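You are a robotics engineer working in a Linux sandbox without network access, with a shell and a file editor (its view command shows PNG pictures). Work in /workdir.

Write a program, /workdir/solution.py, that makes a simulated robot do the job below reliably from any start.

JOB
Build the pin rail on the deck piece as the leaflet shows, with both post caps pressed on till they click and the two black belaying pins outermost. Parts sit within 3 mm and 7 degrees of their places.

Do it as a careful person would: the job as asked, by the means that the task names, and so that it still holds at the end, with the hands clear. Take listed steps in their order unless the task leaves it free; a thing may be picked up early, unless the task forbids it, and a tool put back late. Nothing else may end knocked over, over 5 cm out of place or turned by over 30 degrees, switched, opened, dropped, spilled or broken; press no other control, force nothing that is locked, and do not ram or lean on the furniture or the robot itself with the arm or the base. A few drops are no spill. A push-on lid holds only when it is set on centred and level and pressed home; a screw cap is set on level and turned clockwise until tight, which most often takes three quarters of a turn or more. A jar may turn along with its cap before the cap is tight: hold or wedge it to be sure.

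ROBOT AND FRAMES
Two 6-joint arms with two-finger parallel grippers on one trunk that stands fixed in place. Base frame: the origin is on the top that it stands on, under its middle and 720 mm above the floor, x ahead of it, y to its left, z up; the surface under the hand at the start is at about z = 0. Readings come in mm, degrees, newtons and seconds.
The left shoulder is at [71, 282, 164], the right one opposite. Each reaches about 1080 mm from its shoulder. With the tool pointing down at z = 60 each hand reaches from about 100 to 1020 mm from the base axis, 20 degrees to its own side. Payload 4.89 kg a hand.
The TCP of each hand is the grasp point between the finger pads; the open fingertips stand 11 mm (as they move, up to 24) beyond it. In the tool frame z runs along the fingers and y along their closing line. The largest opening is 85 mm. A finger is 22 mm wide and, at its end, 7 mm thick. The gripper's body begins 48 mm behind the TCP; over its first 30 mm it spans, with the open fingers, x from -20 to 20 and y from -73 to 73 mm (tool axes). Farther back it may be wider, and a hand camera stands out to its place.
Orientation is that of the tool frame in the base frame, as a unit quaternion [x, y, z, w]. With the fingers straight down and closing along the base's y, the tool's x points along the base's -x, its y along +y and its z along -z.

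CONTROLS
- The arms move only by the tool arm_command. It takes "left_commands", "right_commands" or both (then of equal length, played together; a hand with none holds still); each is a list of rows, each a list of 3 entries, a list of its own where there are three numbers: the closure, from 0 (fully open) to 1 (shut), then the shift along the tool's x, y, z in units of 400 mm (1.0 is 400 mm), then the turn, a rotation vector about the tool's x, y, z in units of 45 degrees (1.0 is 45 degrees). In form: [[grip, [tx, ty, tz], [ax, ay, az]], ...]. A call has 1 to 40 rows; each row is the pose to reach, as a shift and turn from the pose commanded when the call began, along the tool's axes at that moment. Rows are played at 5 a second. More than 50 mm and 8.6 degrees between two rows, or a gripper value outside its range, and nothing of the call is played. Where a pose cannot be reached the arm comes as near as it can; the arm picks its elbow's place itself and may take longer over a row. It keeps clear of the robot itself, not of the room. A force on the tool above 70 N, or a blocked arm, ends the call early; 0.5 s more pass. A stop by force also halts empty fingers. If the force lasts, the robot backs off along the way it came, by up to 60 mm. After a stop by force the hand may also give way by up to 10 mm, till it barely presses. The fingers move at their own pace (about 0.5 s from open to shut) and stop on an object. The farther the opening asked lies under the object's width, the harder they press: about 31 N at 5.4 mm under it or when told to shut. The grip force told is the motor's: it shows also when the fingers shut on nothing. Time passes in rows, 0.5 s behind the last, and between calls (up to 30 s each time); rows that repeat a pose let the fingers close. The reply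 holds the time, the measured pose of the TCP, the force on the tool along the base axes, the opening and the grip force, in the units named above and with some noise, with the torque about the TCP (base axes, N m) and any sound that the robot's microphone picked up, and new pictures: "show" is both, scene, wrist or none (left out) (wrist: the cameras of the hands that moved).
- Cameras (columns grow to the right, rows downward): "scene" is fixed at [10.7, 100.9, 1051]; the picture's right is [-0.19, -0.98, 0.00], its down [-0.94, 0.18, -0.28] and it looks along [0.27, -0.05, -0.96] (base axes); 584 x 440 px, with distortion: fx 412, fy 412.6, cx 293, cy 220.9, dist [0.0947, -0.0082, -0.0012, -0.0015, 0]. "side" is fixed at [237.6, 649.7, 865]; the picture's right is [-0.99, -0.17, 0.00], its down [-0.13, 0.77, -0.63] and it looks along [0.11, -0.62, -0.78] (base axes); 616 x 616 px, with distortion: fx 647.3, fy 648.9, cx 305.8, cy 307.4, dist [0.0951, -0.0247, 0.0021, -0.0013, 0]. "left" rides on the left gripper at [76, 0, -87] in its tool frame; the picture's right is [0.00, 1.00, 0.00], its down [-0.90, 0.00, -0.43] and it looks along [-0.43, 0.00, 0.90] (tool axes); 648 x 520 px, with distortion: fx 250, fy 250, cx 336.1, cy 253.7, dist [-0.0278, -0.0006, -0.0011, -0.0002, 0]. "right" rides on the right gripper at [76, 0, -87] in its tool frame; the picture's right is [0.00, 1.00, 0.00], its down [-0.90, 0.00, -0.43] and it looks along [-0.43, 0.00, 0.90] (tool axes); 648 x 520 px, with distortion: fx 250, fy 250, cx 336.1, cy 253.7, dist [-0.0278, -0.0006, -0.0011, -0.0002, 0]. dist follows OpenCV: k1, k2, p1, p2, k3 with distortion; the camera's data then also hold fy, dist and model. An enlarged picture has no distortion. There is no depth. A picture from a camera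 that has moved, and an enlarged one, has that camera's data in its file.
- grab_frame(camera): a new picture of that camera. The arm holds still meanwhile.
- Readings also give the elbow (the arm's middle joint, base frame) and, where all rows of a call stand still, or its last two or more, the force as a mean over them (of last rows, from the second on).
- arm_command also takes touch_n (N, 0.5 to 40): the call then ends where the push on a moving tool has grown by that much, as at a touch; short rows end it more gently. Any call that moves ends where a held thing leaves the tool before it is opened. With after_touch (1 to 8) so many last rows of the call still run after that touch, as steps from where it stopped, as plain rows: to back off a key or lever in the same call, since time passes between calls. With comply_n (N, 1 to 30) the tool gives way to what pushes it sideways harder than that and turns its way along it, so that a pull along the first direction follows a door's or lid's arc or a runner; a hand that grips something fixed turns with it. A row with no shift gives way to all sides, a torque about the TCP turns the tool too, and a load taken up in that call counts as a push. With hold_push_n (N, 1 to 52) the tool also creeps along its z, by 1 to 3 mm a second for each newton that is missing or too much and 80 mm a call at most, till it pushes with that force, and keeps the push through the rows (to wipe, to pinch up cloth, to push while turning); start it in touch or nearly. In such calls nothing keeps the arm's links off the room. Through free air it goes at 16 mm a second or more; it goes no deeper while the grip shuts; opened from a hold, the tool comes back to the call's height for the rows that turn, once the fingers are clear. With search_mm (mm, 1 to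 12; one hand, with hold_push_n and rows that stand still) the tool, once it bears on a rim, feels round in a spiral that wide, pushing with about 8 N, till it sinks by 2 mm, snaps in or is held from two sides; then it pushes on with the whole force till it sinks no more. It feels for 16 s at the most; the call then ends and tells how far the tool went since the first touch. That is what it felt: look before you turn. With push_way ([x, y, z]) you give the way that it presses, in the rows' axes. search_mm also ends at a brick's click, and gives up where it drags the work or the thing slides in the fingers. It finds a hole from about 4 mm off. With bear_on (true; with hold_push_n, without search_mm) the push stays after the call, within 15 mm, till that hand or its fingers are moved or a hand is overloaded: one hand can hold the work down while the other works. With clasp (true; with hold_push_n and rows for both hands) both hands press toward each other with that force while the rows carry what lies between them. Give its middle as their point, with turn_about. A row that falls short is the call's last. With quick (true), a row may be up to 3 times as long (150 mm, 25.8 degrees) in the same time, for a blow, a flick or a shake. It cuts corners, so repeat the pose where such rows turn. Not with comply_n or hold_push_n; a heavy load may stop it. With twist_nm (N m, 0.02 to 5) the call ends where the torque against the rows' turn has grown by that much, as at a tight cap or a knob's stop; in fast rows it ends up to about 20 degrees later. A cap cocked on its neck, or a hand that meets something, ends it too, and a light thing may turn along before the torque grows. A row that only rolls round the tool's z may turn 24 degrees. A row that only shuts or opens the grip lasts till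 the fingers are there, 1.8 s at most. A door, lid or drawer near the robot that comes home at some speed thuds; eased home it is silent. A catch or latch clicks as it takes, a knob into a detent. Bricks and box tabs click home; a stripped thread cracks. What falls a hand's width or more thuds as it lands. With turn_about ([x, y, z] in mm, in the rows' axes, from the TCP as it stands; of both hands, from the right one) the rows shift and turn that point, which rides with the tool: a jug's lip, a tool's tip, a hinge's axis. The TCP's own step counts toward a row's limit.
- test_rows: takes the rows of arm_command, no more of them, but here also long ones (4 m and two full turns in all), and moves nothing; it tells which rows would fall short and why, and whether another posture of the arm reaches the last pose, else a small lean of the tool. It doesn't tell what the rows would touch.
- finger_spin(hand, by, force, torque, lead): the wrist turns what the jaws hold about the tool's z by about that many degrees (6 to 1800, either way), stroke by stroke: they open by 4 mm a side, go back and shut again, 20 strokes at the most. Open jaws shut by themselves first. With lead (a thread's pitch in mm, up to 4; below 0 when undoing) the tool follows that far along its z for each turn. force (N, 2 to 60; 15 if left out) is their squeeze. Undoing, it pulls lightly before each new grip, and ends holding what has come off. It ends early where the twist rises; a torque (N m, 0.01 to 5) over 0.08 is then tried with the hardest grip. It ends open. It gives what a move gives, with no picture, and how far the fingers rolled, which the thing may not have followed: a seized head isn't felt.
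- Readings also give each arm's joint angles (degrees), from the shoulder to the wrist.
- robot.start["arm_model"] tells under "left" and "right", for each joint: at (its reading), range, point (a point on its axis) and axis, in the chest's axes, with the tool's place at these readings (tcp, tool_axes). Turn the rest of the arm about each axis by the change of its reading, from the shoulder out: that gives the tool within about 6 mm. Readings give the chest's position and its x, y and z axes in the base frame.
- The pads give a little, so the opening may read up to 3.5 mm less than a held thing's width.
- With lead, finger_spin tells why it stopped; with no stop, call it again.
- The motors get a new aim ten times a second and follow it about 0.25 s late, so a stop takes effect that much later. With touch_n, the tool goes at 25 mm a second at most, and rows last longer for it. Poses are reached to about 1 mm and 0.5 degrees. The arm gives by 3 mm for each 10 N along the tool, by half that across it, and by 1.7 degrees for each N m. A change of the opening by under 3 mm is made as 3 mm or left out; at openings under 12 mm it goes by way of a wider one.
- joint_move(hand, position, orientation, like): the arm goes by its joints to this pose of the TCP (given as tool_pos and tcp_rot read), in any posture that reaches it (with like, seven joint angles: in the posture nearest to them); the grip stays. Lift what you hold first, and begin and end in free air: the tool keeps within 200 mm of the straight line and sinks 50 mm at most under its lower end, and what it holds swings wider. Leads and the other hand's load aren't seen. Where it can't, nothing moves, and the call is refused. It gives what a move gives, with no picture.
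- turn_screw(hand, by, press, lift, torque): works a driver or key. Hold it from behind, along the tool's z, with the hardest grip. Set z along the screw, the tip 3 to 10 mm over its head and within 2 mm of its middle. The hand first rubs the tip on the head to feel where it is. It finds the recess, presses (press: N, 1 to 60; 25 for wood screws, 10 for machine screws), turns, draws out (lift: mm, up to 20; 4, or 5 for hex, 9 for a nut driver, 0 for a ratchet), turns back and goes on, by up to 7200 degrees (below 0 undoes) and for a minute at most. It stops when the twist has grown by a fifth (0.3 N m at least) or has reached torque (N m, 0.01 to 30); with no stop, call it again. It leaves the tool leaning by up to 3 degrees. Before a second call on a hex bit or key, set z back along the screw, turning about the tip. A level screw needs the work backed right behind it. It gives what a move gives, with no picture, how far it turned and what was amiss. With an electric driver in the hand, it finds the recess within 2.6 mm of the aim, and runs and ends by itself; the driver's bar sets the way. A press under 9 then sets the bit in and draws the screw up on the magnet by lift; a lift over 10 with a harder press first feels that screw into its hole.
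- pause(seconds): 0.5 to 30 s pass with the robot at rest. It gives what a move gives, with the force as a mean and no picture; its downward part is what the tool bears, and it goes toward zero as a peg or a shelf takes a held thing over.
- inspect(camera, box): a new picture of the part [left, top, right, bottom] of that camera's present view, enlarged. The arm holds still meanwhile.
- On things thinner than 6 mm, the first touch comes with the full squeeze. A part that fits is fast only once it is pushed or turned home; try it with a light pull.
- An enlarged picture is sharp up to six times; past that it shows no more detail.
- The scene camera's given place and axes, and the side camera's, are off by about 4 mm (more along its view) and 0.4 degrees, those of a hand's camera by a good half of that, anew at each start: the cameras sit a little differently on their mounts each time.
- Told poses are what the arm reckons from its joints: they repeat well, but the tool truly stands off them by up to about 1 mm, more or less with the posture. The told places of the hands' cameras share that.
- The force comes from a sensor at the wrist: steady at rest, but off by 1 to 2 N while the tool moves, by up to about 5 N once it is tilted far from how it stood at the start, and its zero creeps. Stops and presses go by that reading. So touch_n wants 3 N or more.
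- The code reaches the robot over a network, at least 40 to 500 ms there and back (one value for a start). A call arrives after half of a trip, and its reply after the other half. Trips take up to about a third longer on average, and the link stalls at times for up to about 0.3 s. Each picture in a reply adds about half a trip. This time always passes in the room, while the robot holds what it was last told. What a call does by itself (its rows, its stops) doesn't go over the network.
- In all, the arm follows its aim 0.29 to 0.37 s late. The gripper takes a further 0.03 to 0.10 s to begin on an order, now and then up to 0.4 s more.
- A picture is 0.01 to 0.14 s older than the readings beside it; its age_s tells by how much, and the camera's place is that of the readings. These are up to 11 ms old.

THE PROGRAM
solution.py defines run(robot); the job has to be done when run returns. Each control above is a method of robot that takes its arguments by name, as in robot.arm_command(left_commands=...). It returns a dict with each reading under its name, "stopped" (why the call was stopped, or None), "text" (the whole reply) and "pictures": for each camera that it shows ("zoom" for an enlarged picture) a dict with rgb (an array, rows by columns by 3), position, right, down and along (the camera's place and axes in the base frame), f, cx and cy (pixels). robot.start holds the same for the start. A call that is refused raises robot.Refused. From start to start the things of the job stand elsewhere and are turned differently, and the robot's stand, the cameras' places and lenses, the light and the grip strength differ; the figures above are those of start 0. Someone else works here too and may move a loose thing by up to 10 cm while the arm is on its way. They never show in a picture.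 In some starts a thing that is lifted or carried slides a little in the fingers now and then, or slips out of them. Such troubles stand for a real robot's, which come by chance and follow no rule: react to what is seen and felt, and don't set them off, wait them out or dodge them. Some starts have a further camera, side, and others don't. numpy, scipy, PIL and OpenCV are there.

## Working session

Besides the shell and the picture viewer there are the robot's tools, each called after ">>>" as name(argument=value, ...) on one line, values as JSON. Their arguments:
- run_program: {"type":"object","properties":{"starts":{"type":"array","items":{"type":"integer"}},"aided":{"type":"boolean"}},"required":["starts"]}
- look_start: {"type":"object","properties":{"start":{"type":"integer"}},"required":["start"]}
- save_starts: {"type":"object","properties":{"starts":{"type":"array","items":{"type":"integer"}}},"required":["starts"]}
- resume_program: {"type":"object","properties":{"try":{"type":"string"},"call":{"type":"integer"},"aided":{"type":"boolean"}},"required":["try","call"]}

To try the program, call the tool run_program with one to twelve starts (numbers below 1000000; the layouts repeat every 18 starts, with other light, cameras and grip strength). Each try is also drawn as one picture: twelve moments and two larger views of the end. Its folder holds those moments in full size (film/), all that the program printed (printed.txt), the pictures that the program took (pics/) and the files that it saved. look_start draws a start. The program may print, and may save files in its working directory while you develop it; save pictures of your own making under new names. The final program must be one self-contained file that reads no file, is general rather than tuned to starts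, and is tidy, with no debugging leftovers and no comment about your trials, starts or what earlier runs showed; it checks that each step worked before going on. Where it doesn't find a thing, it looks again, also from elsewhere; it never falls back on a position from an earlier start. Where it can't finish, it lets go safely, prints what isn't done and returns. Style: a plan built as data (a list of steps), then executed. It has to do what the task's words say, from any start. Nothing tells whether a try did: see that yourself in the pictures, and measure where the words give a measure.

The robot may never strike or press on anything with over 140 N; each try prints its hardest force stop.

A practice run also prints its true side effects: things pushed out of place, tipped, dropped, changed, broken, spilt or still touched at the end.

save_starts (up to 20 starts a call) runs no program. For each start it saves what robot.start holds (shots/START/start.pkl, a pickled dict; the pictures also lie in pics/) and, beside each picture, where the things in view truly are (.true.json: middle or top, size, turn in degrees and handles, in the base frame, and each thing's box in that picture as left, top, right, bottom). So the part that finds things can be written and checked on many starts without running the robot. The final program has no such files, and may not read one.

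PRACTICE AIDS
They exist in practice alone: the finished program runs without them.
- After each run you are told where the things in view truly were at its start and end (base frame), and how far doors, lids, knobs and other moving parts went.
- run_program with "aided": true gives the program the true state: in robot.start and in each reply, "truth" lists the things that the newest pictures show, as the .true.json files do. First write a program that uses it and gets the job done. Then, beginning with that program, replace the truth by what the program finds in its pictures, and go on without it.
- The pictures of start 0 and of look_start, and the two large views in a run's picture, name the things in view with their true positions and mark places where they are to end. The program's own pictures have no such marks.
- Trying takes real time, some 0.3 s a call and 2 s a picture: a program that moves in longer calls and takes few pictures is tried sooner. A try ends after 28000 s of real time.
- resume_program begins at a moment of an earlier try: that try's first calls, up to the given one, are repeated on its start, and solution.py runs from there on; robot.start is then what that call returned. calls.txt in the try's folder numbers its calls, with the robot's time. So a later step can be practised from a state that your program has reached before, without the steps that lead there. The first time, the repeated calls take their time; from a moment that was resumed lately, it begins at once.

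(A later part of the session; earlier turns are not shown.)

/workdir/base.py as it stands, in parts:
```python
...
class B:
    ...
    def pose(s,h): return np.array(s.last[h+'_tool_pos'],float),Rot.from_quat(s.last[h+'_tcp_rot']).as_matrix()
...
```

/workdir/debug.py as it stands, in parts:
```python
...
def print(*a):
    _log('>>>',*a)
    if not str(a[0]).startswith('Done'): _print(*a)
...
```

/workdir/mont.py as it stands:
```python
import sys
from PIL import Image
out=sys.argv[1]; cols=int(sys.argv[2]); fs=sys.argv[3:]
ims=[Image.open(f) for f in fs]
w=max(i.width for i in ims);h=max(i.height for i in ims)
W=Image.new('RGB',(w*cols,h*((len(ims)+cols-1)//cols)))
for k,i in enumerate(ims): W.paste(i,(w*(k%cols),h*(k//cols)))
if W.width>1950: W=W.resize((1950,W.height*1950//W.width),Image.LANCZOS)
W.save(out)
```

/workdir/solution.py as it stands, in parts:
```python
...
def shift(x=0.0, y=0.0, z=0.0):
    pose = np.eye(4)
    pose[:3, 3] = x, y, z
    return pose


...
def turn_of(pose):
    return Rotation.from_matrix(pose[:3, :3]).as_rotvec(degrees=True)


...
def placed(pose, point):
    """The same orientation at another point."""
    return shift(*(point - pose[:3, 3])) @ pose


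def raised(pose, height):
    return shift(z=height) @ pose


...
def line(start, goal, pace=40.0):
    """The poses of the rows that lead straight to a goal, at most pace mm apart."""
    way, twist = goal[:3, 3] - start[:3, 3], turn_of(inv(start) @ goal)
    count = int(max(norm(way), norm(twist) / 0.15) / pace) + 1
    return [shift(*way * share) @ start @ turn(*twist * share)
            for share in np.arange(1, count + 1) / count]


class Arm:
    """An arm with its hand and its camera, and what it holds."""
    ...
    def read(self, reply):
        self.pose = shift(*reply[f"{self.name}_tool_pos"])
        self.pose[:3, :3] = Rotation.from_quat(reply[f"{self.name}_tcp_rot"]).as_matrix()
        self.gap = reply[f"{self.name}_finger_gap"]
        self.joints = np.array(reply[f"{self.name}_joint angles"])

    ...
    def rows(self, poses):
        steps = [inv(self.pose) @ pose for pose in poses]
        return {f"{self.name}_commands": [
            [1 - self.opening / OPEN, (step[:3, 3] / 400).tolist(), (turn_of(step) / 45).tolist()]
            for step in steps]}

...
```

```bash
cd /workdir; grep -E "misfit|>>>|stopped|heard|locate|GRIP|calib|cpu|blobs" runs/007_start9/log.txt | cut -c1-190
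```

```text
[6 10s] calibrated left 0.91 [-1.4   0.73 -2.53] [-0.03 -0.02  0.06] deck [329.76  -0.38  35.  ] [ 0.   -0.03  0.07] leaflet [615.75   4.78] Palette(board=array([-0.08, -0.01], dtype=float32
[12 20s]   blobs 9 rail [(0.52, [227.0, 22.0])]
[12 20s]   blobs 9 cap []
[12 20s]   blobs 12 rail [(0.78, [237.0, 79.0])]
[12 20s]   blobs 12 cap [(0.39, [270.0, 255.0]), (0.09, [362.0, 269.0])]
[18 28s] locate rail [237.  79.  20.] 2.1s [237.6  84.7  16.2] [237.6  84.7  16.2] z[ 0.17  0.99 -0.  ] x[ 0.01 -0.   -1.  ] q 0.97 fill 0.92 err [-0.4 -0.3  0.2]
[24 40s] locate cap [270. 255.  20.] 0.5s [271.  256.8  20. ] [271.  256.9   7.8] z[-0. -0.  1.] x[1.   0.03 0.  ] q 0.86 fill 0.98 err [-0.  -0.2 -1. ]
[36 60s]   blobs 27 cap [(-0.1, [361.0, 270.0])]
[36 60s]   blobs 30 cap []
[36 60s]   blobs 33 cap [(-0.03, [368.0, 273.0])]
[36 60s]   blobs 36 cap []
[50 85s]   blobs 39 cap [(0.21, [364.0, 277.0])]
[50 85s]   blobs 42 cap [(-0.66, [350.0, 268.0])]
[50 85s]   blobs 46 cap []
[50 85s]   blobs 50 cap []
[91 114s] locate cap [364. 277.  20.] 0.5s [366.2 274.2  10.9] [366.3 274.2  -1.3] z[-0.01 -0.    1.  ] x[1.   0.01 0.01] q 0.90 fill 0.95 err [ 0.2 -0.8 -1.1]
[93 114s] GRIP set the right post 0.1s left tool [390. 175.  89.] z[ 0. -0. -1.] x[-1. -0. -0.] grip [-0.   0.  80.1] z[ 0.  0. -1.] x[-1.  0. -0.] 34
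[104 140s] misfit insert post [ 1.01 33.9 ] q 0.97
[108 149s]    cmd left 9 {'touch_n': 12} [330.3, -104.9, 113.5] F [0.1, 0.3, 1.3] gap 21.6 stopped in row 6 (left hand): the force on the tool changed by as much as was asked; the commanded 
[109 149s] misfit insert post [ 0.93 13.24] q 0.96
[113 154s] misfit insert post [ 0.78 34.52] q 0.97
[117 164s] misfit lower post [ 0.74 -0.79] q 0.97
[118 164s] misfit insert post [ 0.57 -0.65] q 0.97
[121 169s] misfit shows_seated post [ 0.4 -0.7] q 0.99
[121 169s] >>> Done: set the right post
[123 169s] GRIP set the left post 0.1s left tool [389.8 229.8  89. ] z[ 0.  0. -1.] x[-1. -0. -0.] grip [-0.   0.  80.1] z[ 0.  0. -1.] x[-1.  0. -0.] 42
[134 193s] misfit insert post [ 1.02 34.57] q 0.97
[138 202s]    cmd left 9 {'touch_n': 12} [330.7, 104.5, 113.4] F [-1.2, 0.0, 0.9] gap 21.6 stopped in row 6 (left hand): the force on the tool changed by as much as was asked; the commanded 
[139 202s] misfit insert post [ 0.87 12.76] q 0.93
[143 207s] misfit insert post [ 1.12 35.03] q 0.98
[147 216s] misfit lower post [ 0.44 -0.66] q 0.98
[148 216s] misfit insert post [ 0.38 -0.97] q 0.98
[151 221s] misfit shows_seated post [ 0.46 -0.86] q 0.99
[151 221s] >>> Done: set the left post
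[153 221s] GRIP lay the rail 0.1s left tool [237.5  84.7  35. ] z[ 0.01 -0.   -1.  ] x[-0.17 -0.99  0.  ] grip [-18.8   0.   -0. ] z[1. 0. 0.] x[ 0.  0. -1.] 46
[164 246s] misfit insert rail [ 0.91 40.95] q 0.98
[169 256s] misfit insert rail [ 0.78 -0.54] q 0.99
[172 261s] misfit shows_seated rail [0.47 0.17] q 0.99
[172 261s] >>> Done: lay the rail
[174 261s] GRIP set the right cap 0.1s left tool [271.  256.8  33.9] z[ 0.  0. -1.] x[-1.   -0.03 -0.  ] grip [-0.   0.  26.1] z[ 0.  0. -1.] x[-1.  0. -0.] 40
[185 288s] misfit insert cap [ 0.25 28.5 ] q 0.94
[187 293s]    cmd left 7 {'touch_n': 6} [330.0, -104.6, 141.0] F [0.1, 0.1, 1.4] gap 20.0 stopped in row 7 (left hand): the force on the tool changed by as much as was asked; the commanded p
[188 293s] misfit insert cap [0.18 0.89] q 0.94
[191 298s] misfit shows_seated cap [0.11 0.99] q 0.95
[191 298s] >>> Done: set the right cap
[195 306s]    cmd left 7 {'touch_n': 4} [330.1, -104.5, 163.3] F [-0.2, 0.3, 1.4] gap 0.0 stopped in row 7 (left hand): the force on the tool changed by as much as was asked; the commanded p
[196 309s]    cmd left 10 {'hold_push_n': 30} [331.4, -105.9, 161.4] F [-1.5, 1.8, 31.2] gap 0.0 heard: snap
[199 313s] misfit shows_seated cap [0.19 0.34] q 0.95
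[199 313s] >>> Done: press the right cap
[201 313s] GRIP set the left cap 0.1s left tool [366.  274.2  27.9] z[ 0.01  0.   -1.  ] x[-0.01  1.    0.  ] grip [ 0.   0.  29.1] z[-0. -0. -1.] x[ 0.  1. -0.] 40
[212 341s] misfit insert cap [ 1.02 27.41] q 0.98
[215 346s] misfit insert cap [0.76 0.52] q 0.96
[218 351s] misfit shows_seated cap [0.45 1.17] q 0.96
[218 351s] >>> Done: set the left cap
[222 359s]    cmd left 6 {'touch_n': 4} [330.1, 103.3, 163.1] F [-0.6, 0.4, 1.1] gap 0.0 stopped in row 6 (left hand): the force on the tool changed by as much as was asked; the commanded po
[223 362s]    cmd left 10 {'hold_push_n': 30} [331.5, 102.2, 161.3] F [-1.2, 1.5, 30.7] gap 0.0 heard: snap
[226 366s] misfit shows_seated cap [0.51 0.25] q 0.95
[226 366s] >>> Done: press the left cap
[228 366s] GRIP set a black pin in hole 1 0.1s left tool [ 265.  -175.5   70.3] z[ 0. -0. -1.] x[-1. -0. -0.] grip [-0.   0.  61.3] z[ 0.  0. -1.] x[-1.  0. -0.] 32
[230 372s] >>> Trouble with 'set a black pin in hole 1': the black pin is no longer where it was
[239 384s] GRIP set a black pin in hole 1 0.1s left tool [ 264.5 -175.3   70.3] z[ 0. -0. -1.] x[-0.87  0.5  -0.  ] grip [-0.   0.  61.3] z[ 0. -0. -1.] x[-0.87  0.5  -0.  ] 32
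[250 408s] misfit insert black pin [ 2.37 48.67] q 0.78
[252 413s]    cmd left 16 {'touch_n': 5} [329.1, -70.6, 175.6] F [-0.5, -0.4, 1.5] gap 11.2 stopped in row 5 (left hand): the force on the tool changed by as much as was asked; the commanded
[253 413s] misfit insert black pin [ 1.69 30.25] q 0.85
[257 418s] misfit insert black pin [ 0.8 50.1] q 0.87
[261 429s] misfit lower black pin [ 0.66 -0.73] q 0.87
[262 429s] misfit insert black pin [ 0.86 -0.54] q 0.67
[265 434s] misfit shows_seated black pin [ 0.27 -0.19] q 0.93
[265 434s] >>> Done: set a black pin in hole 1
[267 434s] GRIP set a wooden pin in hole 2 0.2s left tool [ 330.2 -175.6   82.3] z[ 0.  0. -1.] x[-1. -0. -0.] grip [-0.   0.  73.3] z[ 0.  0. -1.] x[-1.  0. -0.] 24
[278 459s] misfit insert wooden pin [ 0.65 52.91] q 1.00
[282 470s]    cmd left 16 {'touch_n': 5} [329.7, -43.0, 155.6] F [-0.7, 0.5, 0.4] gap 12.1 stopped in row 16 (left hand): the force on the tool changed by as much as was asked; the commanded
[283 470s] misfit insert wooden pin [0.24 0.94] q 1.00
[286 475s] misfit shows_seated wooden pin [0.24 0.85] q 1.00
[286 475s] >>> Done: set a wooden pin in hole 2
[288 475s] GRIP set a wooden pin in hole 3 0.1s left tool [ 265.1 -230.9   70.3] z[-0. -0. -1.] x[-1. -0.  0.] grip [-0.   0.  61.3] z[ 0.  0. -1.] x[-1.  0. -0.] 32
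[299 500s] misfit insert wooden pin [ 1.48 52.91] q 1.00
[302 509s]    cmd left 16 {'touch_n': 5} [330.4, -14.9, 143.5] F [0.0, 0.4, 0.8] gap 11.5 stopped in row 16 (left hand): the force on the tool changed by as much as was asked; the commanded 
[303 509s] misfit insert wooden pin [0.61 1.09] q 0.90
[306 514s] misfit shows_seated wooden pin [0.24 1.09] q 1.00
[306 514s] >>> Done: set a wooden pin in hole 3
[308 514s] GRIP set a wooden pin in hole 4 0.1s left tool [ 395.2 -175.4   70.4] z[ 0.  0. -1.] x[-1. -0. -0.] grip [-0.   0.  61.3] z[ 0.  0. -1.] x[-1.  0. -0.] 32
[319 539s] misfit insert wooden pin [ 0.94 52.53] q 1.00
[324 550s] misfit insert wooden pin [0.6 1.2] q 1.00
[327 555s] misfit shows_seated wooden pin [0.28 0.71] q 1.00
[327 555s] >>> Done: set a wooden pin in hole 4
[329 555s] GRIP set a wooden pin in hole 5 0.1s left tool [ 330.2 -230.6   70.3] z[ 0. -0. -1.] x[-1. -0. -0.] grip [-0.   0.  61.3] z[ 0.  0. -1.] x[-1.  0. -0.] 32
[340 581s] misfit insert wooden pin [ 2.38 52.11] q 0.98
[344 592s]    cmd left 16 {'touch_n': 5} [331.7, 40.3, 143.7] F [-1.4, -0.2, 0.6] gap 11.5 stopped in row 16 (left hand): the force on the tool changed by as much as was asked; the commanded
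[345 592s] misfit insert wooden pin [0.53 1.42] q 0.95
[348 596s] misfit shows_seated wooden pin [0.24 0.99] q 1.00
[348 596s] >>> Done: set a wooden pin in hole 5
[350 596s] GRIP set a black pin in hole 6 0.1s left tool [ 395.1 -230.5   70.4] z[ 0. -0. -1.] x[-1. -0. -0.] grip [-0.   0.  61.3] z[ 0.  0. -1.] x[-1.  0. -0.] 32
[361 621s] misfit insert black pin [ 1.62 52.04] q 0.74
[365 633s]    cmd left 16 {'touch_n': 5} [331.4, 68.8, 143.1] F [-0.7, -0.2, 0.7] gap 11.5 stopped in row 16 (left hand): the force on the tool changed by as much as was asked; the commanded
[366 633s] misfit insert black pin [ 2.74 -0.71] q 0.77
[369 638s] misfit shows_seated black pin [ 0.64 -0.44] q 0.91
[369 638s] >>> Done: set a black pin in hole 6
[372 644s] misfit shows_seated post [ 0.37 -1.06] q 1.00
[372 644s] misfit shows_seated post [ 0.13 -0.25] q 1.00
[372 644s] misfit shows_seated rail [ 0.3  -0.08] q 0.93
[372 644s] misfit shows_seated cap [ 0.12 -0.78] q 0.87
[372 644s] misfit shows_seated cap [ 0.12 -0.78] q 0.87
[372 644s] misfit shows_seated cap [ 0.32 -0.05] q 0.84
[372 644s] misfit shows_seated cap [ 0.32 -0.05] q 0.84
[372 644s] misfit shows_seated black pin [ 0.2  -1.48] q 0.97
[372 644s] misfit shows_seated wooden pin [ 0.08 -0.48] q 0.96
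[372 644s] misfit shows_seated wooden pin [0.2  0.13] q 0.96
[372 644s] misfit shows_seated wooden pin [0.17 0.75] q 1.00
[372 644s] misfit shows_seated wooden pin [0.22 0.81] q 1.00
[372 644s] misfit shows_seated black pin [0.41 0.32] q 0.86
[373 651s] >>> The pin rail is built.
[373 651s] cpu 22.701287779
```

```bash
cd /workdir; head -c 1500 runs/007_start11/calls.txt; echo; sed -n '130,137p' runs/007_start11/calls.txt | cut -c1-400; python3 - <<'E'
import pickle
R=pickle.load(open('runs/007_start11/replies.pkl','rb'))
for k in (133,135,145,215,266): print(k,R[k]['text'],'\n',{a:b for a,b in R[k].items() if a not in('text','truth','pictures') and not a.startswith('right')})
E
```

```text
1 0.1 s grab_frame
2 3.7 s arm_command
3 3.9 s test_rows
4 7.9 s arm_command
5 8.1 s inspect
6 8.4 s inspect
7 8.8 s test_rows
8 11.6 s arm_command
9 11.8 s inspect
10 12.1 s test_rows
11 15.8 s arm_command
12 16.0 s inspect
13 17.1 s test_rows
14 20.2 s arm_command
15 20.4 s inspect
16 20.8 s test_rows
17 25.9 s arm_command
18 26.0 s inspect
19 28.6 s test_rows
20 33.7 s arm_command
21 33.9 s inspect
22 34.3 s test_rows
23 37.1 s arm_command
24 37.3 s inspect
25 38.3 s test_rows
26 41.1 s arm_command
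27 41.3 s inspect
28 41.6 s test_rows
29 45.3 s arm_command
30 45.5 s inspect
31 45.8 s test_rows
32 49.6 s arm_command
33 49.8 s inspect
34 50.0 s test_rows
35 53.5 s arm_command
36 53.7 s inspect
37 54.9 s test_rows
38 60.8 s arm_command
39 60.9 s inspect
40 61.2 s test_rows
41 65.1 s arm_command
42 65.3 s inspect
43 65.6 s test_rows
44 65.8 s test_rows
45 69.2 s arm_command
46 69.4 s inspect
47 69.7 s test_rows
48 69.9 s test_rows
49 73.8 s arm_command
50 74.0 s inspect
51 75.1 s test_rows
52 75.2 s test_rows
53 75.5 s test_rows
54 75.6 s test_rows
55 75.8 s test_rows
56 76.0 s test_rows
57 76.2 s test_rows
58 76.4 s test_rows
59 76.5 s test_rows
60 76.7 s test_rows
61 76.9 s test_rows
62 77.1 s test_rows
63 77.4 s test_rows
64 77.5 s test_rows
65 77.7 s test_rows
66 77.9 s test_rows
67 78.1 s test_rows
68 78.2 s test_rows
69 78.4 s test_rows
70 78.6 s test_rows
71 78.8 s test_rows
72 79.0 s test_rows
73 79.2 s test_rows
74 79.3 s test_rows
75 79.5 s test_rows
76 79.7 s test_
130 118.0 s arm_command
131 118.2 s inspect
132 120.2 s arm_command
133 121.9 s arm_command
134 123.5 s arm_command
135 125.6 s arm_command
136 125.7 s inspect
137 127.5 s arm_command
133 clock: 121.9
left_tool_pos: [330.2, -103.6, 120.0]
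left_tcp_rot: [0.001, 1.0, 0.004, 0.001]
left_force: [-0.3, -0.2, 1.0]
left_mean force: [-0.2, -0.16, 0.65]
left_torque: [0.03, -0.04, 0.01]
left_finger_gap: 21.6
left_grip_force: 35.9
left_joint angles: [49.7, 19.2, 0.0, 101.9, 120.9, 90.4, 49.6]
left_elbow: [144.9, 309.1, 565.1]
right_tool_pos: [539.7, -305.4, 370.0]
right_tcp_rot: [-0.001, 1.0, 0.0, 0.001]
right_force: [-0.2, -0.6, 0.2]
right_mean force: [-0.13, -0.26, 0.0]
right_torque: [0.09, -0.05, 0.02]
right_finger_gap: 85.3
right_grip_force: 0.2
right_joint angles: [-2.3, -2.3, 0.0, 88.9, 86.7, 90.0, -2.4]
right_elbow: [42.9, -412.1, 589.1]
left joints allow a turn about the tool's z of: [220.0, -120.0]
chest position: [-0.1, 0.0, 164.0]
chest axes: [[1.0, 0.0, 0.0], [0.0, 1.0, 0.0], [0.0, 0.0, 1.0]] 
 {'stopped': None, 'clock': 121.9, 'left_tool_pos': [330.2, -103.6, 120.0], 'left_tcp_rot': [0.001, 1.0, 0.004, 0.001], 'left_force': [-0.3, -0.2, 1.0], 'left_mean force': [-0.2, -0.16, 0.65], 'left_torque': [0.03, -0.04, 0.01], 'left_finger_gap': 21.6, 'left_grip_force': 35.9, 'left_joint angles': [49.7, 19.2, 0.0, 101.9, 120.9, 90.4, 49.6], 'left_elbow': [144.9, 309.1, 565.1], "left joints allow a turn about the tool's z of": [220.0, -120.0], 'chest position': [-0.1, 0.0, 164.0], 'chest axes': [[1.0, 0.0, 0.0], [0.0, 1.0, 0.0], [0.0, 0.0, 1.0]]}
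135 clock: 125.6
left_tool_pos: [330.2, -104.5, 113.1]
left_tcp_rot: [0.001, 1.0, 0.004, 0.001]
left_force: [-0.4, 0.5, 0.1]
left_torque: [-0.05, -0.07, 0.0]
left_finger_gap: 21.6
left_grip_force: 36.7
left_joint angles: [49.8, 19.8, 0.0, 102.2, 121.8, 90.4, 49.7]
left_elbow: [148.2, 305.1, 564.0]
right_tool_pos: [539.7, -305.4, 370.0]
right_tcp_rot: [-0.001, 1.0, 0.0, 0.001]
right_force: [-0.1, -0.3, -0.1]
right_torque: [0.05, -0.04, 0.02]
right_finger_gap: 85.3
right_grip_force: 0.0
right_joint angles: [-2.3, -2.3, 0.0, 88.9, 86.7, 90.0, -2.4]
right_elbow: [42.9, -412.1, 589.1]
left joints allow a turn about the tool's z of: [220.0, -120.0]
chest position: [-0.1, 0.0, 164.0]
chest axes: [[1.0, 0.0, 0.0], [0.0, 1.0, 0.0], [0.0, 0.0, 1.0]]
stopped in row 7 (left hand): the force on the tool changed by as much as was asked; the commanded pose now lies on the row's line, as far along as the tool got 
 {'stopped': "stopped in row 7 (left hand): the force on the tool changed by as much as was asked; the commanded pose now lies on the row's line, as far along as the tool got", 'clock': 125.6, 'left_tool_pos': [330.2, -104.5, 113.1], 'left_tcp_rot': [0.001, 1.0, 0.004, 0.001], 'left_force': [-0.4, 0.5, 0.1], 'left_torque': [-0.05, -0.07, 0.0], 'left_finger_gap': 21.6, 'left_grip_force': 36.7, 'left_joint angles': [49.8, 19.8, 0.0, 102.2, 121.8, 90.4, 49.7], 'left_elbow': [148.2, 305.1, 564.0], "left joints allow a turn about the tool's z of": [220.0, -120.0], 'chest position': [-0.1, 0.0, 164.0], 'chest axes': [[1.0, 0.0, 0.0], [0.0, 1.0, 0.0], [0.0, 0.0, 1.0]], 'stopped in row 7 (left hand)': "the force on the tool changed by as much as was asked; the commanded pose now lies on the row's line, as far along as the tool got"}
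145 clock: 154.8
left_tool_pos: [329.9, -107.2, 98.6]
left_tcp_rot: [0.002, 1.0, 0.008, 0.008]
left_force: [3.7, 8.2, 8.0]
left_mean force: [-0.42, 1.04, 7.5]
left_torque: [0.49, -0.2, 0.02]
left_finger_gap: 21.6
left_grip_force: 36.6
left_joint angles: [50.3, 21.2, 0.0, 102.9, 124.0, 91.2, 50.1]
left_elbow: [153.0, 296.9, 560.2]
right_tool_pos: [539.6, -305.4, 370.0]
right_tcp_rot: [-0.001, 1.0, 0.0, 0.001]
right_force: [0.0, 0.1, -0.4]
right_mean force: [-0.04, -0.2, 0.05]
right_torque: [0.0, -0.04, 0.02]
right_finger_gap: 85.3
right_grip_force: 0.1
right_joint angles: [-2.3, -2.3, 0.0, 88.9, 86.7, 90.0, -2.4]
right_elbow: [42.9, -412.1, 589.1]
left joints allow a turn about the tool's z of: [220.0, -120.0]
the left tool went since the first touch: [-0.9, -2.8, -1.6]
chest position: [-0.1, 0.0, 164.0]
chest axes: [[1.0, 0.0, 0.0001], [0.0, 1.0, 0.0], [-0.0001, 0.0, 1.0]] 
 {'stopped': None, 'clock': 154.8, 'left_tool_pos': [329.9, -107.2, 98.6], 'left_tcp_rot': [0.002, 1.0, 0.008, 0.008], 'left_force': [3.7, 8.2, 8.0], 'left_mean force': [-0.42, 1.04, 7.5], 'left_torque': [0.49, -0.2, 0.02], 'left_finger_gap': 21.6, 'left_grip_force': 36.6, 'left_joint angles': [50.3, 21.2, 0.0, 102.9, 124.0, 91.2, 50.1], 'left_elbow': [153.0, 296.9, 560.2], "left joints allow a turn about the tool's z of": [220.0, -120.0], 'the left tool went since the first touch': [-0.9, -2.8, -1.6], 'chest position': [-0.1, 0.0, 164.0], 'chest axes': [[1.0, 0.0, 0.0001], [0.0, 1.0, 0.0], [-0.0001, 0.0, 1.0]]}
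215 clock: 266.1
left_tool_pos: [427.4, 66.1, 196.9]
left_tcp_rot: [0.007, 1.0, 0.003, -0.004]
left_force: [-0.2, 0.6, 0.7]
left_torque: [-0.07, -0.01, 0.0]
left_finger_gap: 0.0
left_grip_force: 28.0
left_joint angles: [28.7, 4.3, 0.0, 107.9, 111.6, 90.0, 27.9]
left_elbow: [84.0, 398.9, 588.2]
right_tool_pos: [539.7, -305.4, 369.9]
right_tcp_rot: [-0.001, 1.0, -0.001, 0.001]
right_force: [0.2, -0.3, 0.0]
right_torque: [0.07, 0.0, 0.02]
right_finger_gap: 85.3
right_grip_force: 0.1
right_joint angles: [-2.3, -2.3, 0.0, 88.9, 86.7, 90.1, -2.4]
right_elbow: [42.9, -412.1, 589.1]
left joints allow a turn about the tool's z of: [200.0, -140.0]
chest position: [-0.1, 0.0, 164.0]
chest axes: [[1.0, 0.0, 0.0], [0.0, 1.0, 0.0], [0.0, 0.0, 1.0]]
heard: thud
stopped in row 11 (left hand): the held thing left the tool; the commanded pose is now the measured one 
 {'stopped': 'stopped in row 11 (left hand): the held thing left the tool; the commanded pose is now the measured one', 'clock': 266.1, 'left_tool_pos': [427.4, 66.1, 196.9], 'left_tcp_rot': [0.007, 1.0, 0.003, -0.004], 'left_force': [-0.2, 0.6, 0.7], 'left_torque': [-0.07, -0.01, 0.0], 'left_finger_gap': 0.0, 'left_grip_force': 28.0, 'left_joint angles': [28.7, 4.3, 0.0, 107.9, 111.6, 90.0, 27.9], 'left_elbow': [84.0, 398.9, 588.2], "left joints allow a turn about the tool's z of": [200.0, -140.0], 'chest position': [-0.1, 0.0, 164.0], 'chest axes': [[1.0, 0.0, 0.0], [0.0, 1.0, 0.0], [0.0, 0.0, 1.0]], 'heard': 'thud', 'stopped in row 11 (left hand)': 'the held thing left the tool; the commanded pose is now the measured one'}
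266 clock: 346.3
left_tool_pos: [331.8, -105.6, 161.8]
left_tcp_rot: [0.002, 1.0, -0.006, 0.001]
left_force: [-1.8, 1.8, 29.4]
left_mean force: [-1.24, 1.6, 24.96]
left_torque: [-0.1, 0.03, 0.02]
left_finger_gap: 0.0
left_grip_force: 26.6
left_joint angles: [49.4, 16.4, 0.0, 99.1, 116.0, 89.6, 49.1]
left_elbow: [133.1, 323.8, 571.9]
right_tool_pos: [539.6, -305.5, 370.1]
right_tcp_rot: [-0.001, 1.0, 0.0, 0.001]
right_force: [0.1, 0.1, -0.1]
right_mean force: [0.07, 0.08, -0.07]
right_torque: [0.01, -0.03, 0.01]
right_finger_gap: 85.3
right_grip_force: 0.2
right_joint angles: [-2.3, -2.3, 0.0, 88.9, 86.7, 90.0, -2.4]
right_elbow: [42.9, -412.1, 589.1]
left joints allow a turn about the tool's z of: [220.0, -120.0]
chest position: [-0.1, 0.0, 164.0]
chest axes: [[1.0, 0.0, 0.0003], [0.0, 1.0, -0.0001], [-0.0003, 0.0001, 1.0]]
heard: snap 
 {'stopped': None, 'clock': 346.3, 'left_tool_pos': [331.8, -105.6, 161.8], 'left_tcp_rot': [0.002, 1.0, -0.006, 0.001], 'left_force': [-1.8, 1.8, 29.4], 'left_mean force': [-1.24, 1.6, 24.96], 'left_torque': [-0.1, 0.03, 0.02], 'left_finger_gap': 0.0, 'left_grip_force': 26.6, 'left_joint angles': [49.4, 16.4, 0.0, 99.1, 116.0, 89.6, 49.1], 'left_elbow': [133.1, 323.8, 571.9], "left joints allow a turn about the tool's z of": [220.0, -120.0], 'chest position': [-0.1, 0.0, 164.0], 'chest axes': [[1.0, 0.0, 0.0003], [0.0, 1.0, -0.0001], [-0.0003, 0.0001, 1.0]], 'heard': 'snap'}
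```

View /workdir/runs/007_start11/film.png

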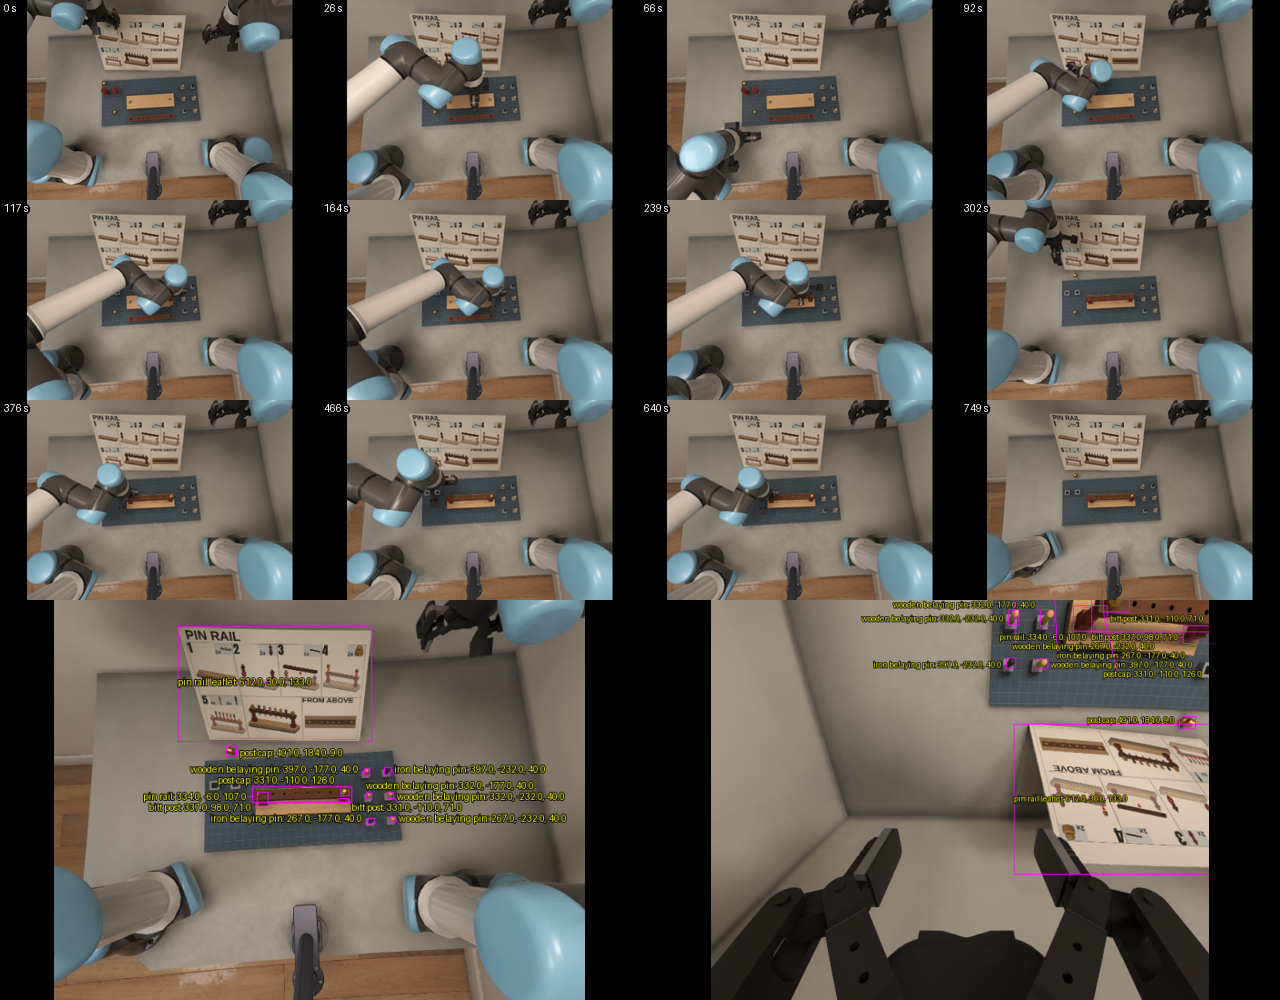

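```bash
cd /workdir; python3 mont.py tmp/m.jpg 3 runs/007_start9/o*_230_*.jpg runs/007_start9/o*_250_track.jpg runs/007_start9/o*_262_track.jpg runs/007_start11/o005* runs/007_start11/o006* runs/007_start11/o037*; grep -E "^\[(229|230|240|241|250|262) " runs/007_start9/log.txt | cut -c1-200
```

```text
[229 372s]    cmd left 15  [265.5, -175.1, 128.5] F [0.1, 0.0, 0.9] gap 32.0
[230 372s] track black pin q 0.47 fill 0.25 [ 265.1 -175.2   39.5] err [ 0.1 -0.2 -0.5] inhand [  0.65  -0.17 119.41] [ -0.28  -0.16 -57.29]
[230 372s] >>> Trouble with 'set a black pin in hole 1': the black pin is no longer where it was
[240 391s]    cmd left 17  [262.8, -174.2, 129.5] F [-0.5, -0.3, 0.3] gap 32.0
[241 391s] track black pin q 0.95 fill 0.56 [ 265.2 -175.4   39.5] err [ 0.2 -0.4 -0.5] inhand [ -1.77   0.08 120.7 ] [ -0.6    0.26 -57.29]
[250 408s] track black pin q 0.73 fill 0.90 [331.3 -71.8 161.5] err [ 1.3 -1.8 -2.5] inhand [-2.66  0.71 64.19] [  1.54  -0.49 -57.27]
[250 408s] deck q 1.00 [ 0.16 -0.89  0.38] [ 0.2  -0.14 -0.05]
[250 408s] misfit insert black pin [ 2.37 48.67] q 0.78
[262 429s] track black pin q 0.80 fill 0.92 [329.8 -71.6 112.2] err [ 0.8 -1.6 -2.8] inhand [-0.75  0.53 64.46] [ -1.8   -0.42 -57.27]
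[262 429s] misfit insert black pin [ 0.86 -0.54] q 0.67
```

View /workdir/tmp/m.jpg

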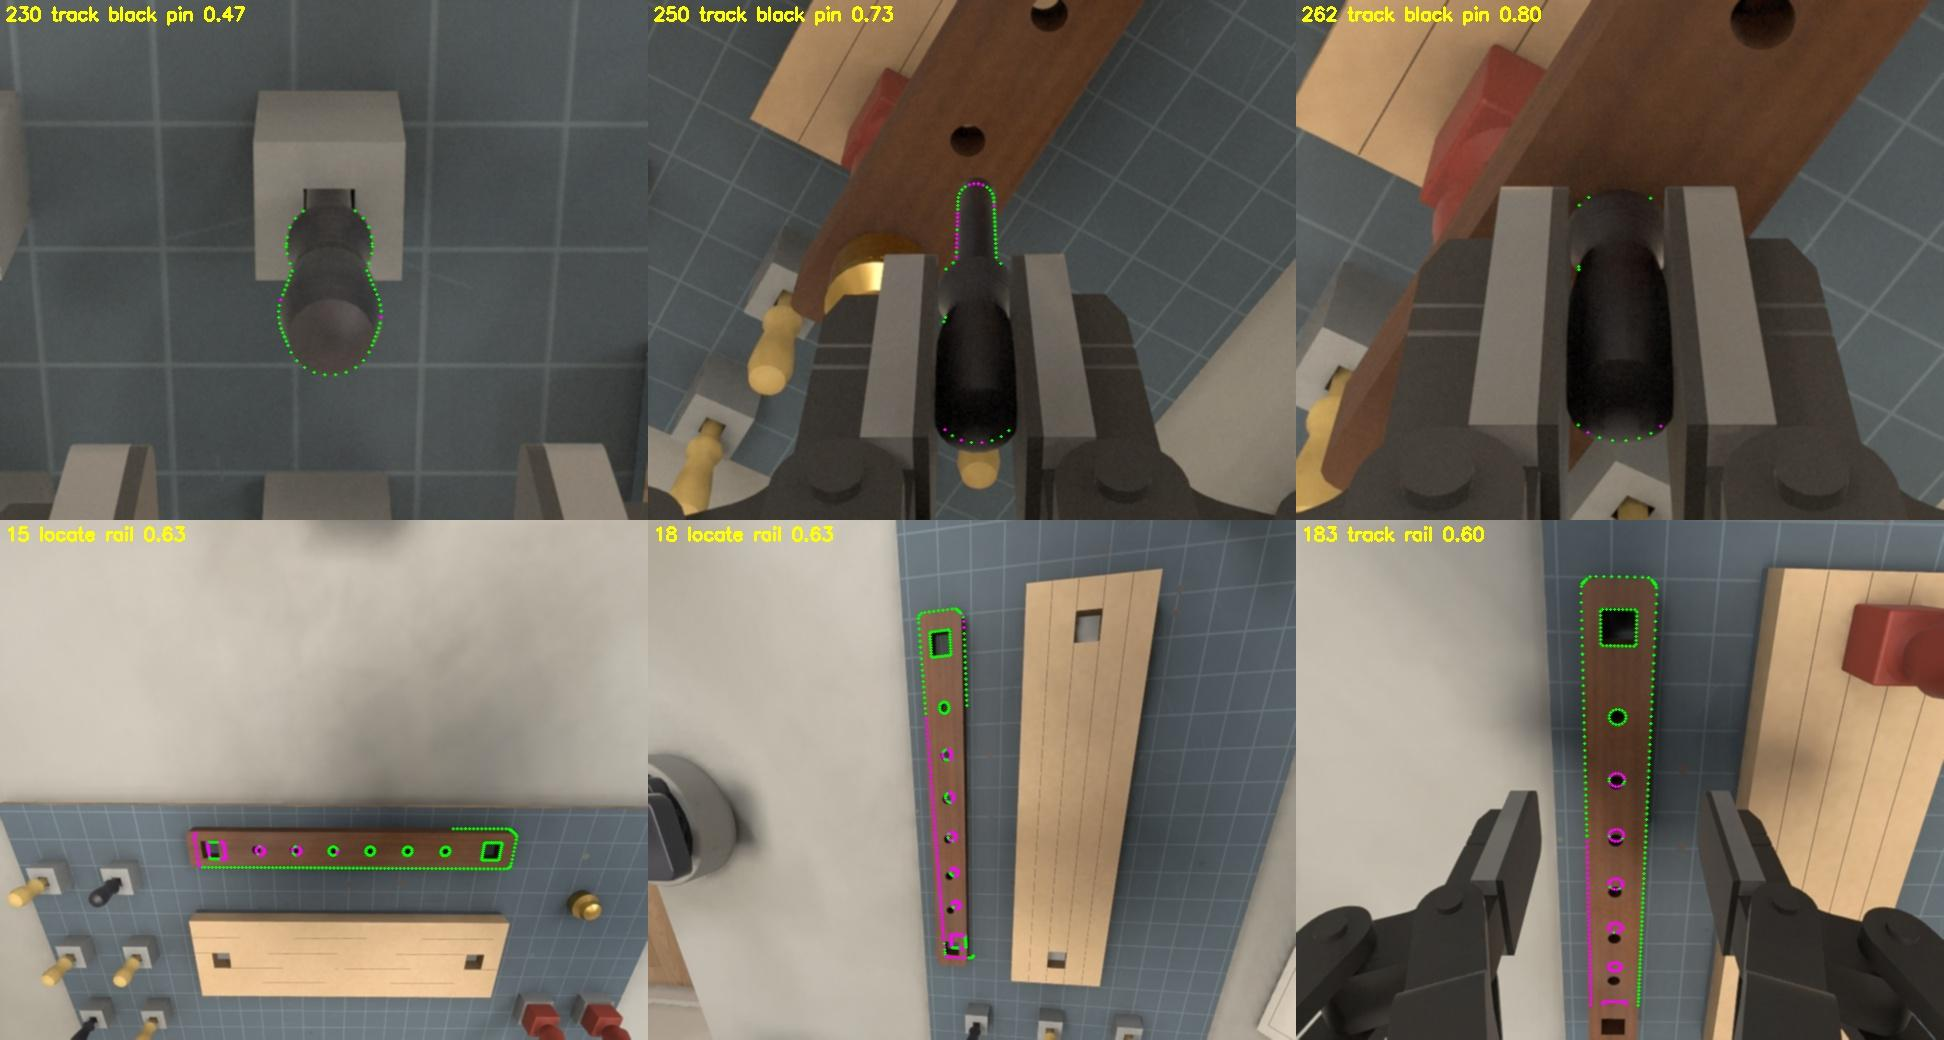

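```bash
cd /workdir; grep -E "^\[(10[2-8]|11[4-8]) " runs/007_start9/log.txt | cut -c1-170; cat > ex5.py <<'E'

def run(robot):
    np.set_printoptions(precision=2, suppress=True, linewidth=200)
    arm=Arm(robot,'left'); arm.opening=0
    C=arm.pose.copy(); P0=C.copy()
    def go(goal,n=2,pace=10,**o):
        nonlocal C
        arm.pose=C
        r=robot.arm_command(**arm.rows(line(C,goal,pace)+[goal]*(n-1)),**o); arm.read(r); C=goal
        return r
    def at(x,y,z): return shift(x,y,z)@P0
    for name,seq in (('y.25',[(0,.25*k,0) for k in list(range(1,9))+list(range(7,-1,-1))]),
                     ('z5',[(0,0,5*(k%2)) for k in range(1,9)]),
                     ('z1.5',[(0,0,-1.5*k) for k in range(1,7)]),
                     ('z-1.5 y.3',[(0,.3*k,-9+1.5*k) for k in range(1,7)]),
                     ('z20',[(0,0,20*(k%2)) for k in range(1,7)])):
        out=[]
        for s in seq:
            go(at(*s)); out.append(f'{np.array(s)}>{arm.pose[:3,3]-P0[:3,3]} {turn_of(arm.pose@inv(P0)).round(1)}')
        print(name); print('\n'.join(out))
    print('touch')
    for k in range(1,7):
        go(at(0,0,-8*(k%2)),pace=2,touch_n=8); print(arm.pose[:3,3]-P0[:3,3],turn_of(arm.pose@inv(P0)).round(1))
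E
cat src/[a-d]*.py ex5.py > solution.py
```

```text
[102 139s]    cmd left 20  [331.3, -105.3, 134.2] F [-0.6, 0.2, 0.1] gap 21.6
[103 140s]    cmd left 2  [331.2, -104.1, 134.4] F [-0.1, -0.1, -0.3] gap 21.6
[104 140s] track post q 0.97 fill 0.99 [ 330.6 -104.4  105.1] err [ 0.6 -0.4 -0.9] inhand [ 0.23 -0.12 79.95] [  0.02   0.09 -57.3 ]
[104 140s] deck q 1.00 [-0.01  0.05  0.13] [-0.01  0.   -0.  ]
[104 140s] misfit insert post [ 1.01 33.9 ] q 0.97
[105 144s]    cmd left 5  [329.9, -103.9, 120.0] F [-0.1, 0.1, 0.9] gap 21.6
[106 145s]    cmd left 4  [329.8, -103.9, 118.9] F [-0.2, 0.1, 0.7] gap 21.6
[107 147s]    cmd left 4  [330.1, -104.8, 118.8] F [-0.7, -0.3, 0.4] gap 21.6
[108 149s]    cmd left 9 {'touch_n': 12} [330.3, -104.9, 113.5] F [0.1, 0.3, 1.3] gap 21.6 stopped in row 6 (left hand): the force on the tool changed by as much as was a
[114 157s]    cmd left 5  [330.0, -103.7, 119.9] F [-0.6, 0.0, 0.4] gap 21.6
[115 159s]    cmd left 4  [330.0, -104.8, 118.8] F [-0.3, -0.4, 0.3] gap 21.6
[116 161s]    cmd left 4  [330.0, -103.6, 119.5] F [-0.6, -0.1, -0.5] gap 21.6
[117 164s]    cmd left 10 {'touch_n': 12} [330.6, -104.0, 99.4] F [-0.6, 0.3, 2.0] gap 21.6
[117 164s] misfit lower post [ 0.74 -0.79] q 0.97
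[118 164s] track post q 0.97 fill 0.99 [ 330.2 -104.1   70.7] err [ 0.2 -0.1 -0.3] inhand [ 0.16  0.06 79.77] [  0.13  -0.05 -57.3 ]
[118 164s] misfit insert post [ 0.57 -0.65] q 0.97
```

>>> resume_program(try="007_start9", call=104, aided=true)

```text
start 9: the program crashed; ended at 141 s after 0 calls; force stops 0; side effects: bitts post0 is still touched; picture: runs/008_start9/film.png
truly, at the start (base frame, mm): bitt post middle [390.0, 175.0, 60.0], turned -90.0 degrees; bitt post middle [390.0, 230.0, 60.0], turned -90.0 degrees; pin rail middle [238.0, 85.0, 16.0], turned 80.0 degrees; iron belaying pin middle [395.0, -230.0, 40.0], turned -90.0 degrees; wooden belaying pin middle [395.0, -175.0, 40.0], turned -90.0 degrees; wooden belaying pin middle [330.0, -175.0, 40.0], turned -90.0 degrees; wooden belaying pin middle [330.0, -230.0, 40.0], turned -90.0 degrees; wooden belaying pin middle [265.0, -230.0, 40.0], turned -90.0 degrees; iron belaying pin middle [265.0, -175.0, 40.0], turned -90.0 degrees; post cap middle [366.0, 275.0, 12.0], turned 73.0 degrees; post cap middle [271.0, 257.0, 21.0], turned 50.0 degrees; pin rail leaflet middle [616.0, 3.0, 133.0], turned -86.0 degrees; deck piece middle [330.0, 0.0, 22.0], turned -90.0 degrees
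truly, at the end (base frame, mm): bitt post middle [330.0, -104.0, 106.0], turned -90.0 degrees; bitt post middle [390.0, 230.0, 60.0], turned -90.0 degrees; pin rail middle [238.0, 85.0, 16.0], turned 80.0 degrees; iron belaying pin middle [395.0, -230.0, 40.0], turned -90.0 degrees; wooden belaying pin middle [395.0, -175.0, 40.0], turned -90.0 degrees; wooden belaying pin middle [330.0, -175.0, 40.0], turned -90.0 degrees; wooden belaying pin middle [330.0, -230.0, 40.0], turned -90.0 degrees; wooden belaying pin middle [265.0, -230.0, 40.0], turned -90.0 degrees; iron belaying pin middle [265.0, -175.0, 40.0], turned -90.0 degrees; post cap middle [366.0, 275.0, 12.0], turned 73.0 degrees; post cap middle [271.0, 257.0, 21.0], turned 50.0 degrees; deck piece middle [330.0, 0.0, 22.0], turned -90.0 degrees; pin rail board middle [340.0, 0.0, 16.0], turned -90.0 degrees; pin rail leaflet middle [616.0, 3.0, 133.0], turned -86.0 degrees
Traceback (most recent call last):
  File "solution.py", line 843, in run
    arm=Arm(robot,'left'); arm.opening=0
  File "solution.py", line 706, in __init__
    self.frame = robot.start["pictures"][name]
                 ~~~~~~~~~~~~~~~~~~~~~~~^^^^^^
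KeyError: 'left'
```

```bash
cd /workdir; sed -i "s/    arm=Arm(robot,'left'); arm.opening=0/    robot.start['pictures']['left']=robot.start['pictures']['zoom']; arm=Arm(robot,'left'); arm.opening=0/" ex5.py; cat src/[a-d]*.py ex5.py > solution.py
```

```text
(no output)
```

>>> resume_program(try="007_start9", call=104, aided=true)

```text
start 9: the program ran to its end; ended at 221 s after 48 calls; force stops 0; side effects: bitts post0 is still touched; picture: runs/009_start9/film.png
truly, at the start (base frame, mm): bitt post middle [390.0, 175.0, 60.0], turned -90.0 degrees; bitt post middle [390.0, 230.0, 60.0], turned -90.0 degrees; pin rail middle [238.0, 85.0, 16.0], turned 80.0 degrees; iron belaying pin middle [395.0, -230.0, 40.0], turned -90.0 degrees; wooden belaying pin middle [395.0, -175.0, 40.0], turned -90.0 degrees; wooden belaying pin middle [330.0, -175.0, 40.0], turned -90.0 degrees; wooden belaying pin middle [330.0, -230.0, 40.0], turned -90.0 degrees; wooden belaying pin middle [265.0, -230.0, 40.0], turned -90.0 degrees; iron belaying pin middle [265.0, -175.0, 40.0], turned -90.0 degrees; post cap middle [366.0, 275.0, 12.0], turned 73.0 degrees; post cap middle [271.0, 257.0, 21.0], turned 50.0 degrees; pin rail leaflet middle [616.0, 3.0, 133.0], turned -86.0 degrees; deck piece middle [330.0, 0.0, 22.0], turned -90.0 degrees
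truly, at the end (base frame, mm): bitt post middle [330.0, -104.0, 106.0], turned -90.0 degrees; bitt post middle [390.0, 230.0, 60.0], turned -90.0 degrees; pin rail middle [238.0, 85.0, 16.0], turned 80.0 degrees; iron belaying pin middle [395.0, -230.0, 40.0], turned -90.0 degrees; wooden belaying pin middle [395.0, -175.0, 40.0], turned -90.0 degrees; wooden belaying pin middle [330.0, -175.0, 40.0], turned -90.0 degrees; wooden belaying pin middle [330.0, -230.0, 40.0], turned -90.0 degrees; wooden belaying pin middle [265.0, -230.0, 40.0], turned -90.0 degrees; iron belaying pin middle [265.0, -175.0, 40.0], turned -90.0 degrees; post cap middle [366.0, 275.0, 12.0], turned 73.0 degrees; post cap middle [271.0, 257.0, 21.0], turned 50.0 degrees; deck piece middle [330.0, 0.0, 22.0], turned -90.0 degrees; pin rail board middle [340.0, 0.0, 16.0], turned -90.0 degrees; pin rail leaflet middle [616.0, 3.0, 133.0], turned -86.0 degrees
y.25
[0.   0.25 0.  ]>[0. 0. 0.] [ 0. -0. -0.]
[0.  0.5 0. ]>[0. 0. 0.] [ 0. -0. -0.]
[0.   0.75 0.  ]>[0.  0.5 0.6] [ 0. -0. -0.]
[0. 1. 0.]>[0.  0.5 0.6] [ 0. -0. -0.]
[0.   1.25 0.  ]>[0.  0.5 0.6] [ 0. -0. -0.]
[0.  1.5 0. ]>[-0.1  1.4  0.5] [ 0. -0. -0.]
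[0.   1.75 0.  ]>[-0.1  1.3  0.5] [ 0. -0. -0.]
[0. 2. 0.]>[-0.1  1.3  0.5] [ 0. -0. -0.]
[0.   1.75 0.  ]>[-0.1  1.3  0.5] [ 0. -0. -0.]
[0.  1.5 0. ]>[-0.1  1.3  0.5] [ 0. -0. -0.]
[0.   1.25 0.  ]>[-0.1  1.3  0.5] [ 0. -0. -0.]
[0. 1. 0.]>[-0.1  1.3  0.5] [ 0. -0. -0.]
[0.   0.75 0.  ]>[0.2 0.4 0.5] [ 0. -0. -0.]
[0.  0.5 0. ]>[0.2 0.4 0.5] [ 0. -0. -0.]
[0.   0.25 0.  ]>[0.3 0.4 0.5] [ 0. -0. -0.]
[0. 0. 0.]>[0.2 0.4 0.5] [ 0. -0. -0.]
z5
[0 0 5]>[0.1 0.2 5.6] [ 0. -0. -0.]
[0 0 0]>[0.  0.5 0.7] [ 0. -0. -0.]
[0 0 5]>[-0.3  0.4  5.6] [ 0. -0. -0.]
[0 0 0]>[-0.3  0.3  0.2] [ 0. -0. -0.]
[0 0 5]>[0.1 0.4 5.6] [ 0. -0. -0.]
[0 0 0]>[0.1 0.2 0.9] [ 0. -0. -0.]
[0 0 5]>[0.  0.4 5.6] [ 0. -0. -0.]
[0 0 0]>[-0.1  0.1  1.1] [ 0. -0. -0.]
z1.5
[ 0.   0.  -1.5]>[ 0.   0.2 -1.2] [ 0. -0. -0.]
[ 0.  0. -3.]>[-0.1  0.2 -2.3] [ 0. -0. -0.]
[ 0.   0.  -4.5]>[-0.2  0.3 -3.9] [ 0. -0. -0.]
[ 0.  0. -6.]>[-0.1  0.4 -4.9] [ 0. -0. -0.]
[ 0.   0.  -7.5]>[-0.1  0.2 -7.1] [ 0. -0. -0.]
[ 0.  0. -9.]>[-0.1  0.2 -8.1] [ 0. -0. -0.]
z-1.5 y.3
[ 0.   0.3 -7.5]>[ 0.  -0.1 -7.2] [ 0. -0. -0.]
[ 0.   0.6 -6. ]>[-0.1  0.1 -5.1] [ 0. -0. -0.]
[ 0.   0.9 -4.5]>[-0.2  1.2 -4.4] [ 0. -0. -0.]
[ 0.   1.2 -3. ]>[-0.1  1.1 -2.3] [ 0. -0. -0.]
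[ 0.   1.5 -1.5]>[-0.4  1.1 -0.9] [ 0. -0. -0.]
[0.  1.8 0. ]>[-0.5  1.7  0.8] [ 0. -0. -0.]
z20
[ 0  0 20]>[-0.2 -0.2 20.6] [ 0. -0. -0.]
[0 0 0]>[-0.2  0.1  0.5] [ 0. -0. -0.]
[ 0  0 20]>[-0.5  0.1 20.4] [ 0. -0. -0.]
[0 0 0]>[-0.5  0.   0.3] [ 0. -0. -0.]
[ 0  0 20]>[-0.3  0.1 20.7] [ 0. -0. -0.]
[0 0 0]>[-0.4 -0.1  0.6] [ 0. -0. -0.]
touch
[-0.3 -0.1 -7. ] [ 0. -0. -0.]
[-0.5 -0.1  0.5] [ 0. -0. -0.]
[-0.4 -0.2 -7.3] [ 0. -0. -0.]
[-0.4 -0.3  0.9] [ 0. -0. -0.]
[-0.1 -0.3 -6.9] [ 0. -0. -0.]
[-0.3 -0.5  0.3] [ 0. -0. -0.]
```

```bash
cd /workdir
cat > ex5.py <<'E'

def run(robot):
    np.set_printoptions(precision=1, suppress=True, linewidth=200)
    robot.start['pictures']['left']=robot.start['pictures']['zoom']; arm=Arm(robot,'left'); arm.opening=0
    C=shift(-.2,0,.6)@arm.pose; P0=C.copy()
    def go(goal,n=2,pace=10,**o):
        nonlocal C
        arm.pose=C
        r=robot.arm_command(**arm.rows(line(C,goal,pace)+[goal]*(n-1)),**o); arm.read(r); C=goal
        if r['stopped']: C=raised(goal,arm.pose[2,3]-goal[2,3])
        return r
    def at(x,y,z): return placed(P0,np.array([330.1+x,-104.2+y,z]))
    for x,y in [(0,0),(0,.5),(0,-.5),(.5,0),(-.5,0),(0,1),(0,-1),(1,0),(-1,0),(1,1),(-1,-1),(0,1.5),(0,-1.5),(0,0)]:
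        go(at(x,y,124)); go(at(x,y,119)); out=[f'{x},{y}: {arm.pose[:2,3]-(330.1,-104.2)}']
        for k in range(4):
            r=go(at(x,y,103),pace=2.5,touch_n=10)
            out.append(f"{arm.pose[:3,3]-(330.1,-104.2,0)}F{np.array(r['left_force'])}")
            if not r['stopped']: break
        print(' | '.join(out))
        go(at(x,y,124),pace=4)
E
cat src/[a-d]*.py ex5.py > solution.py
```

```text
(no output)
```

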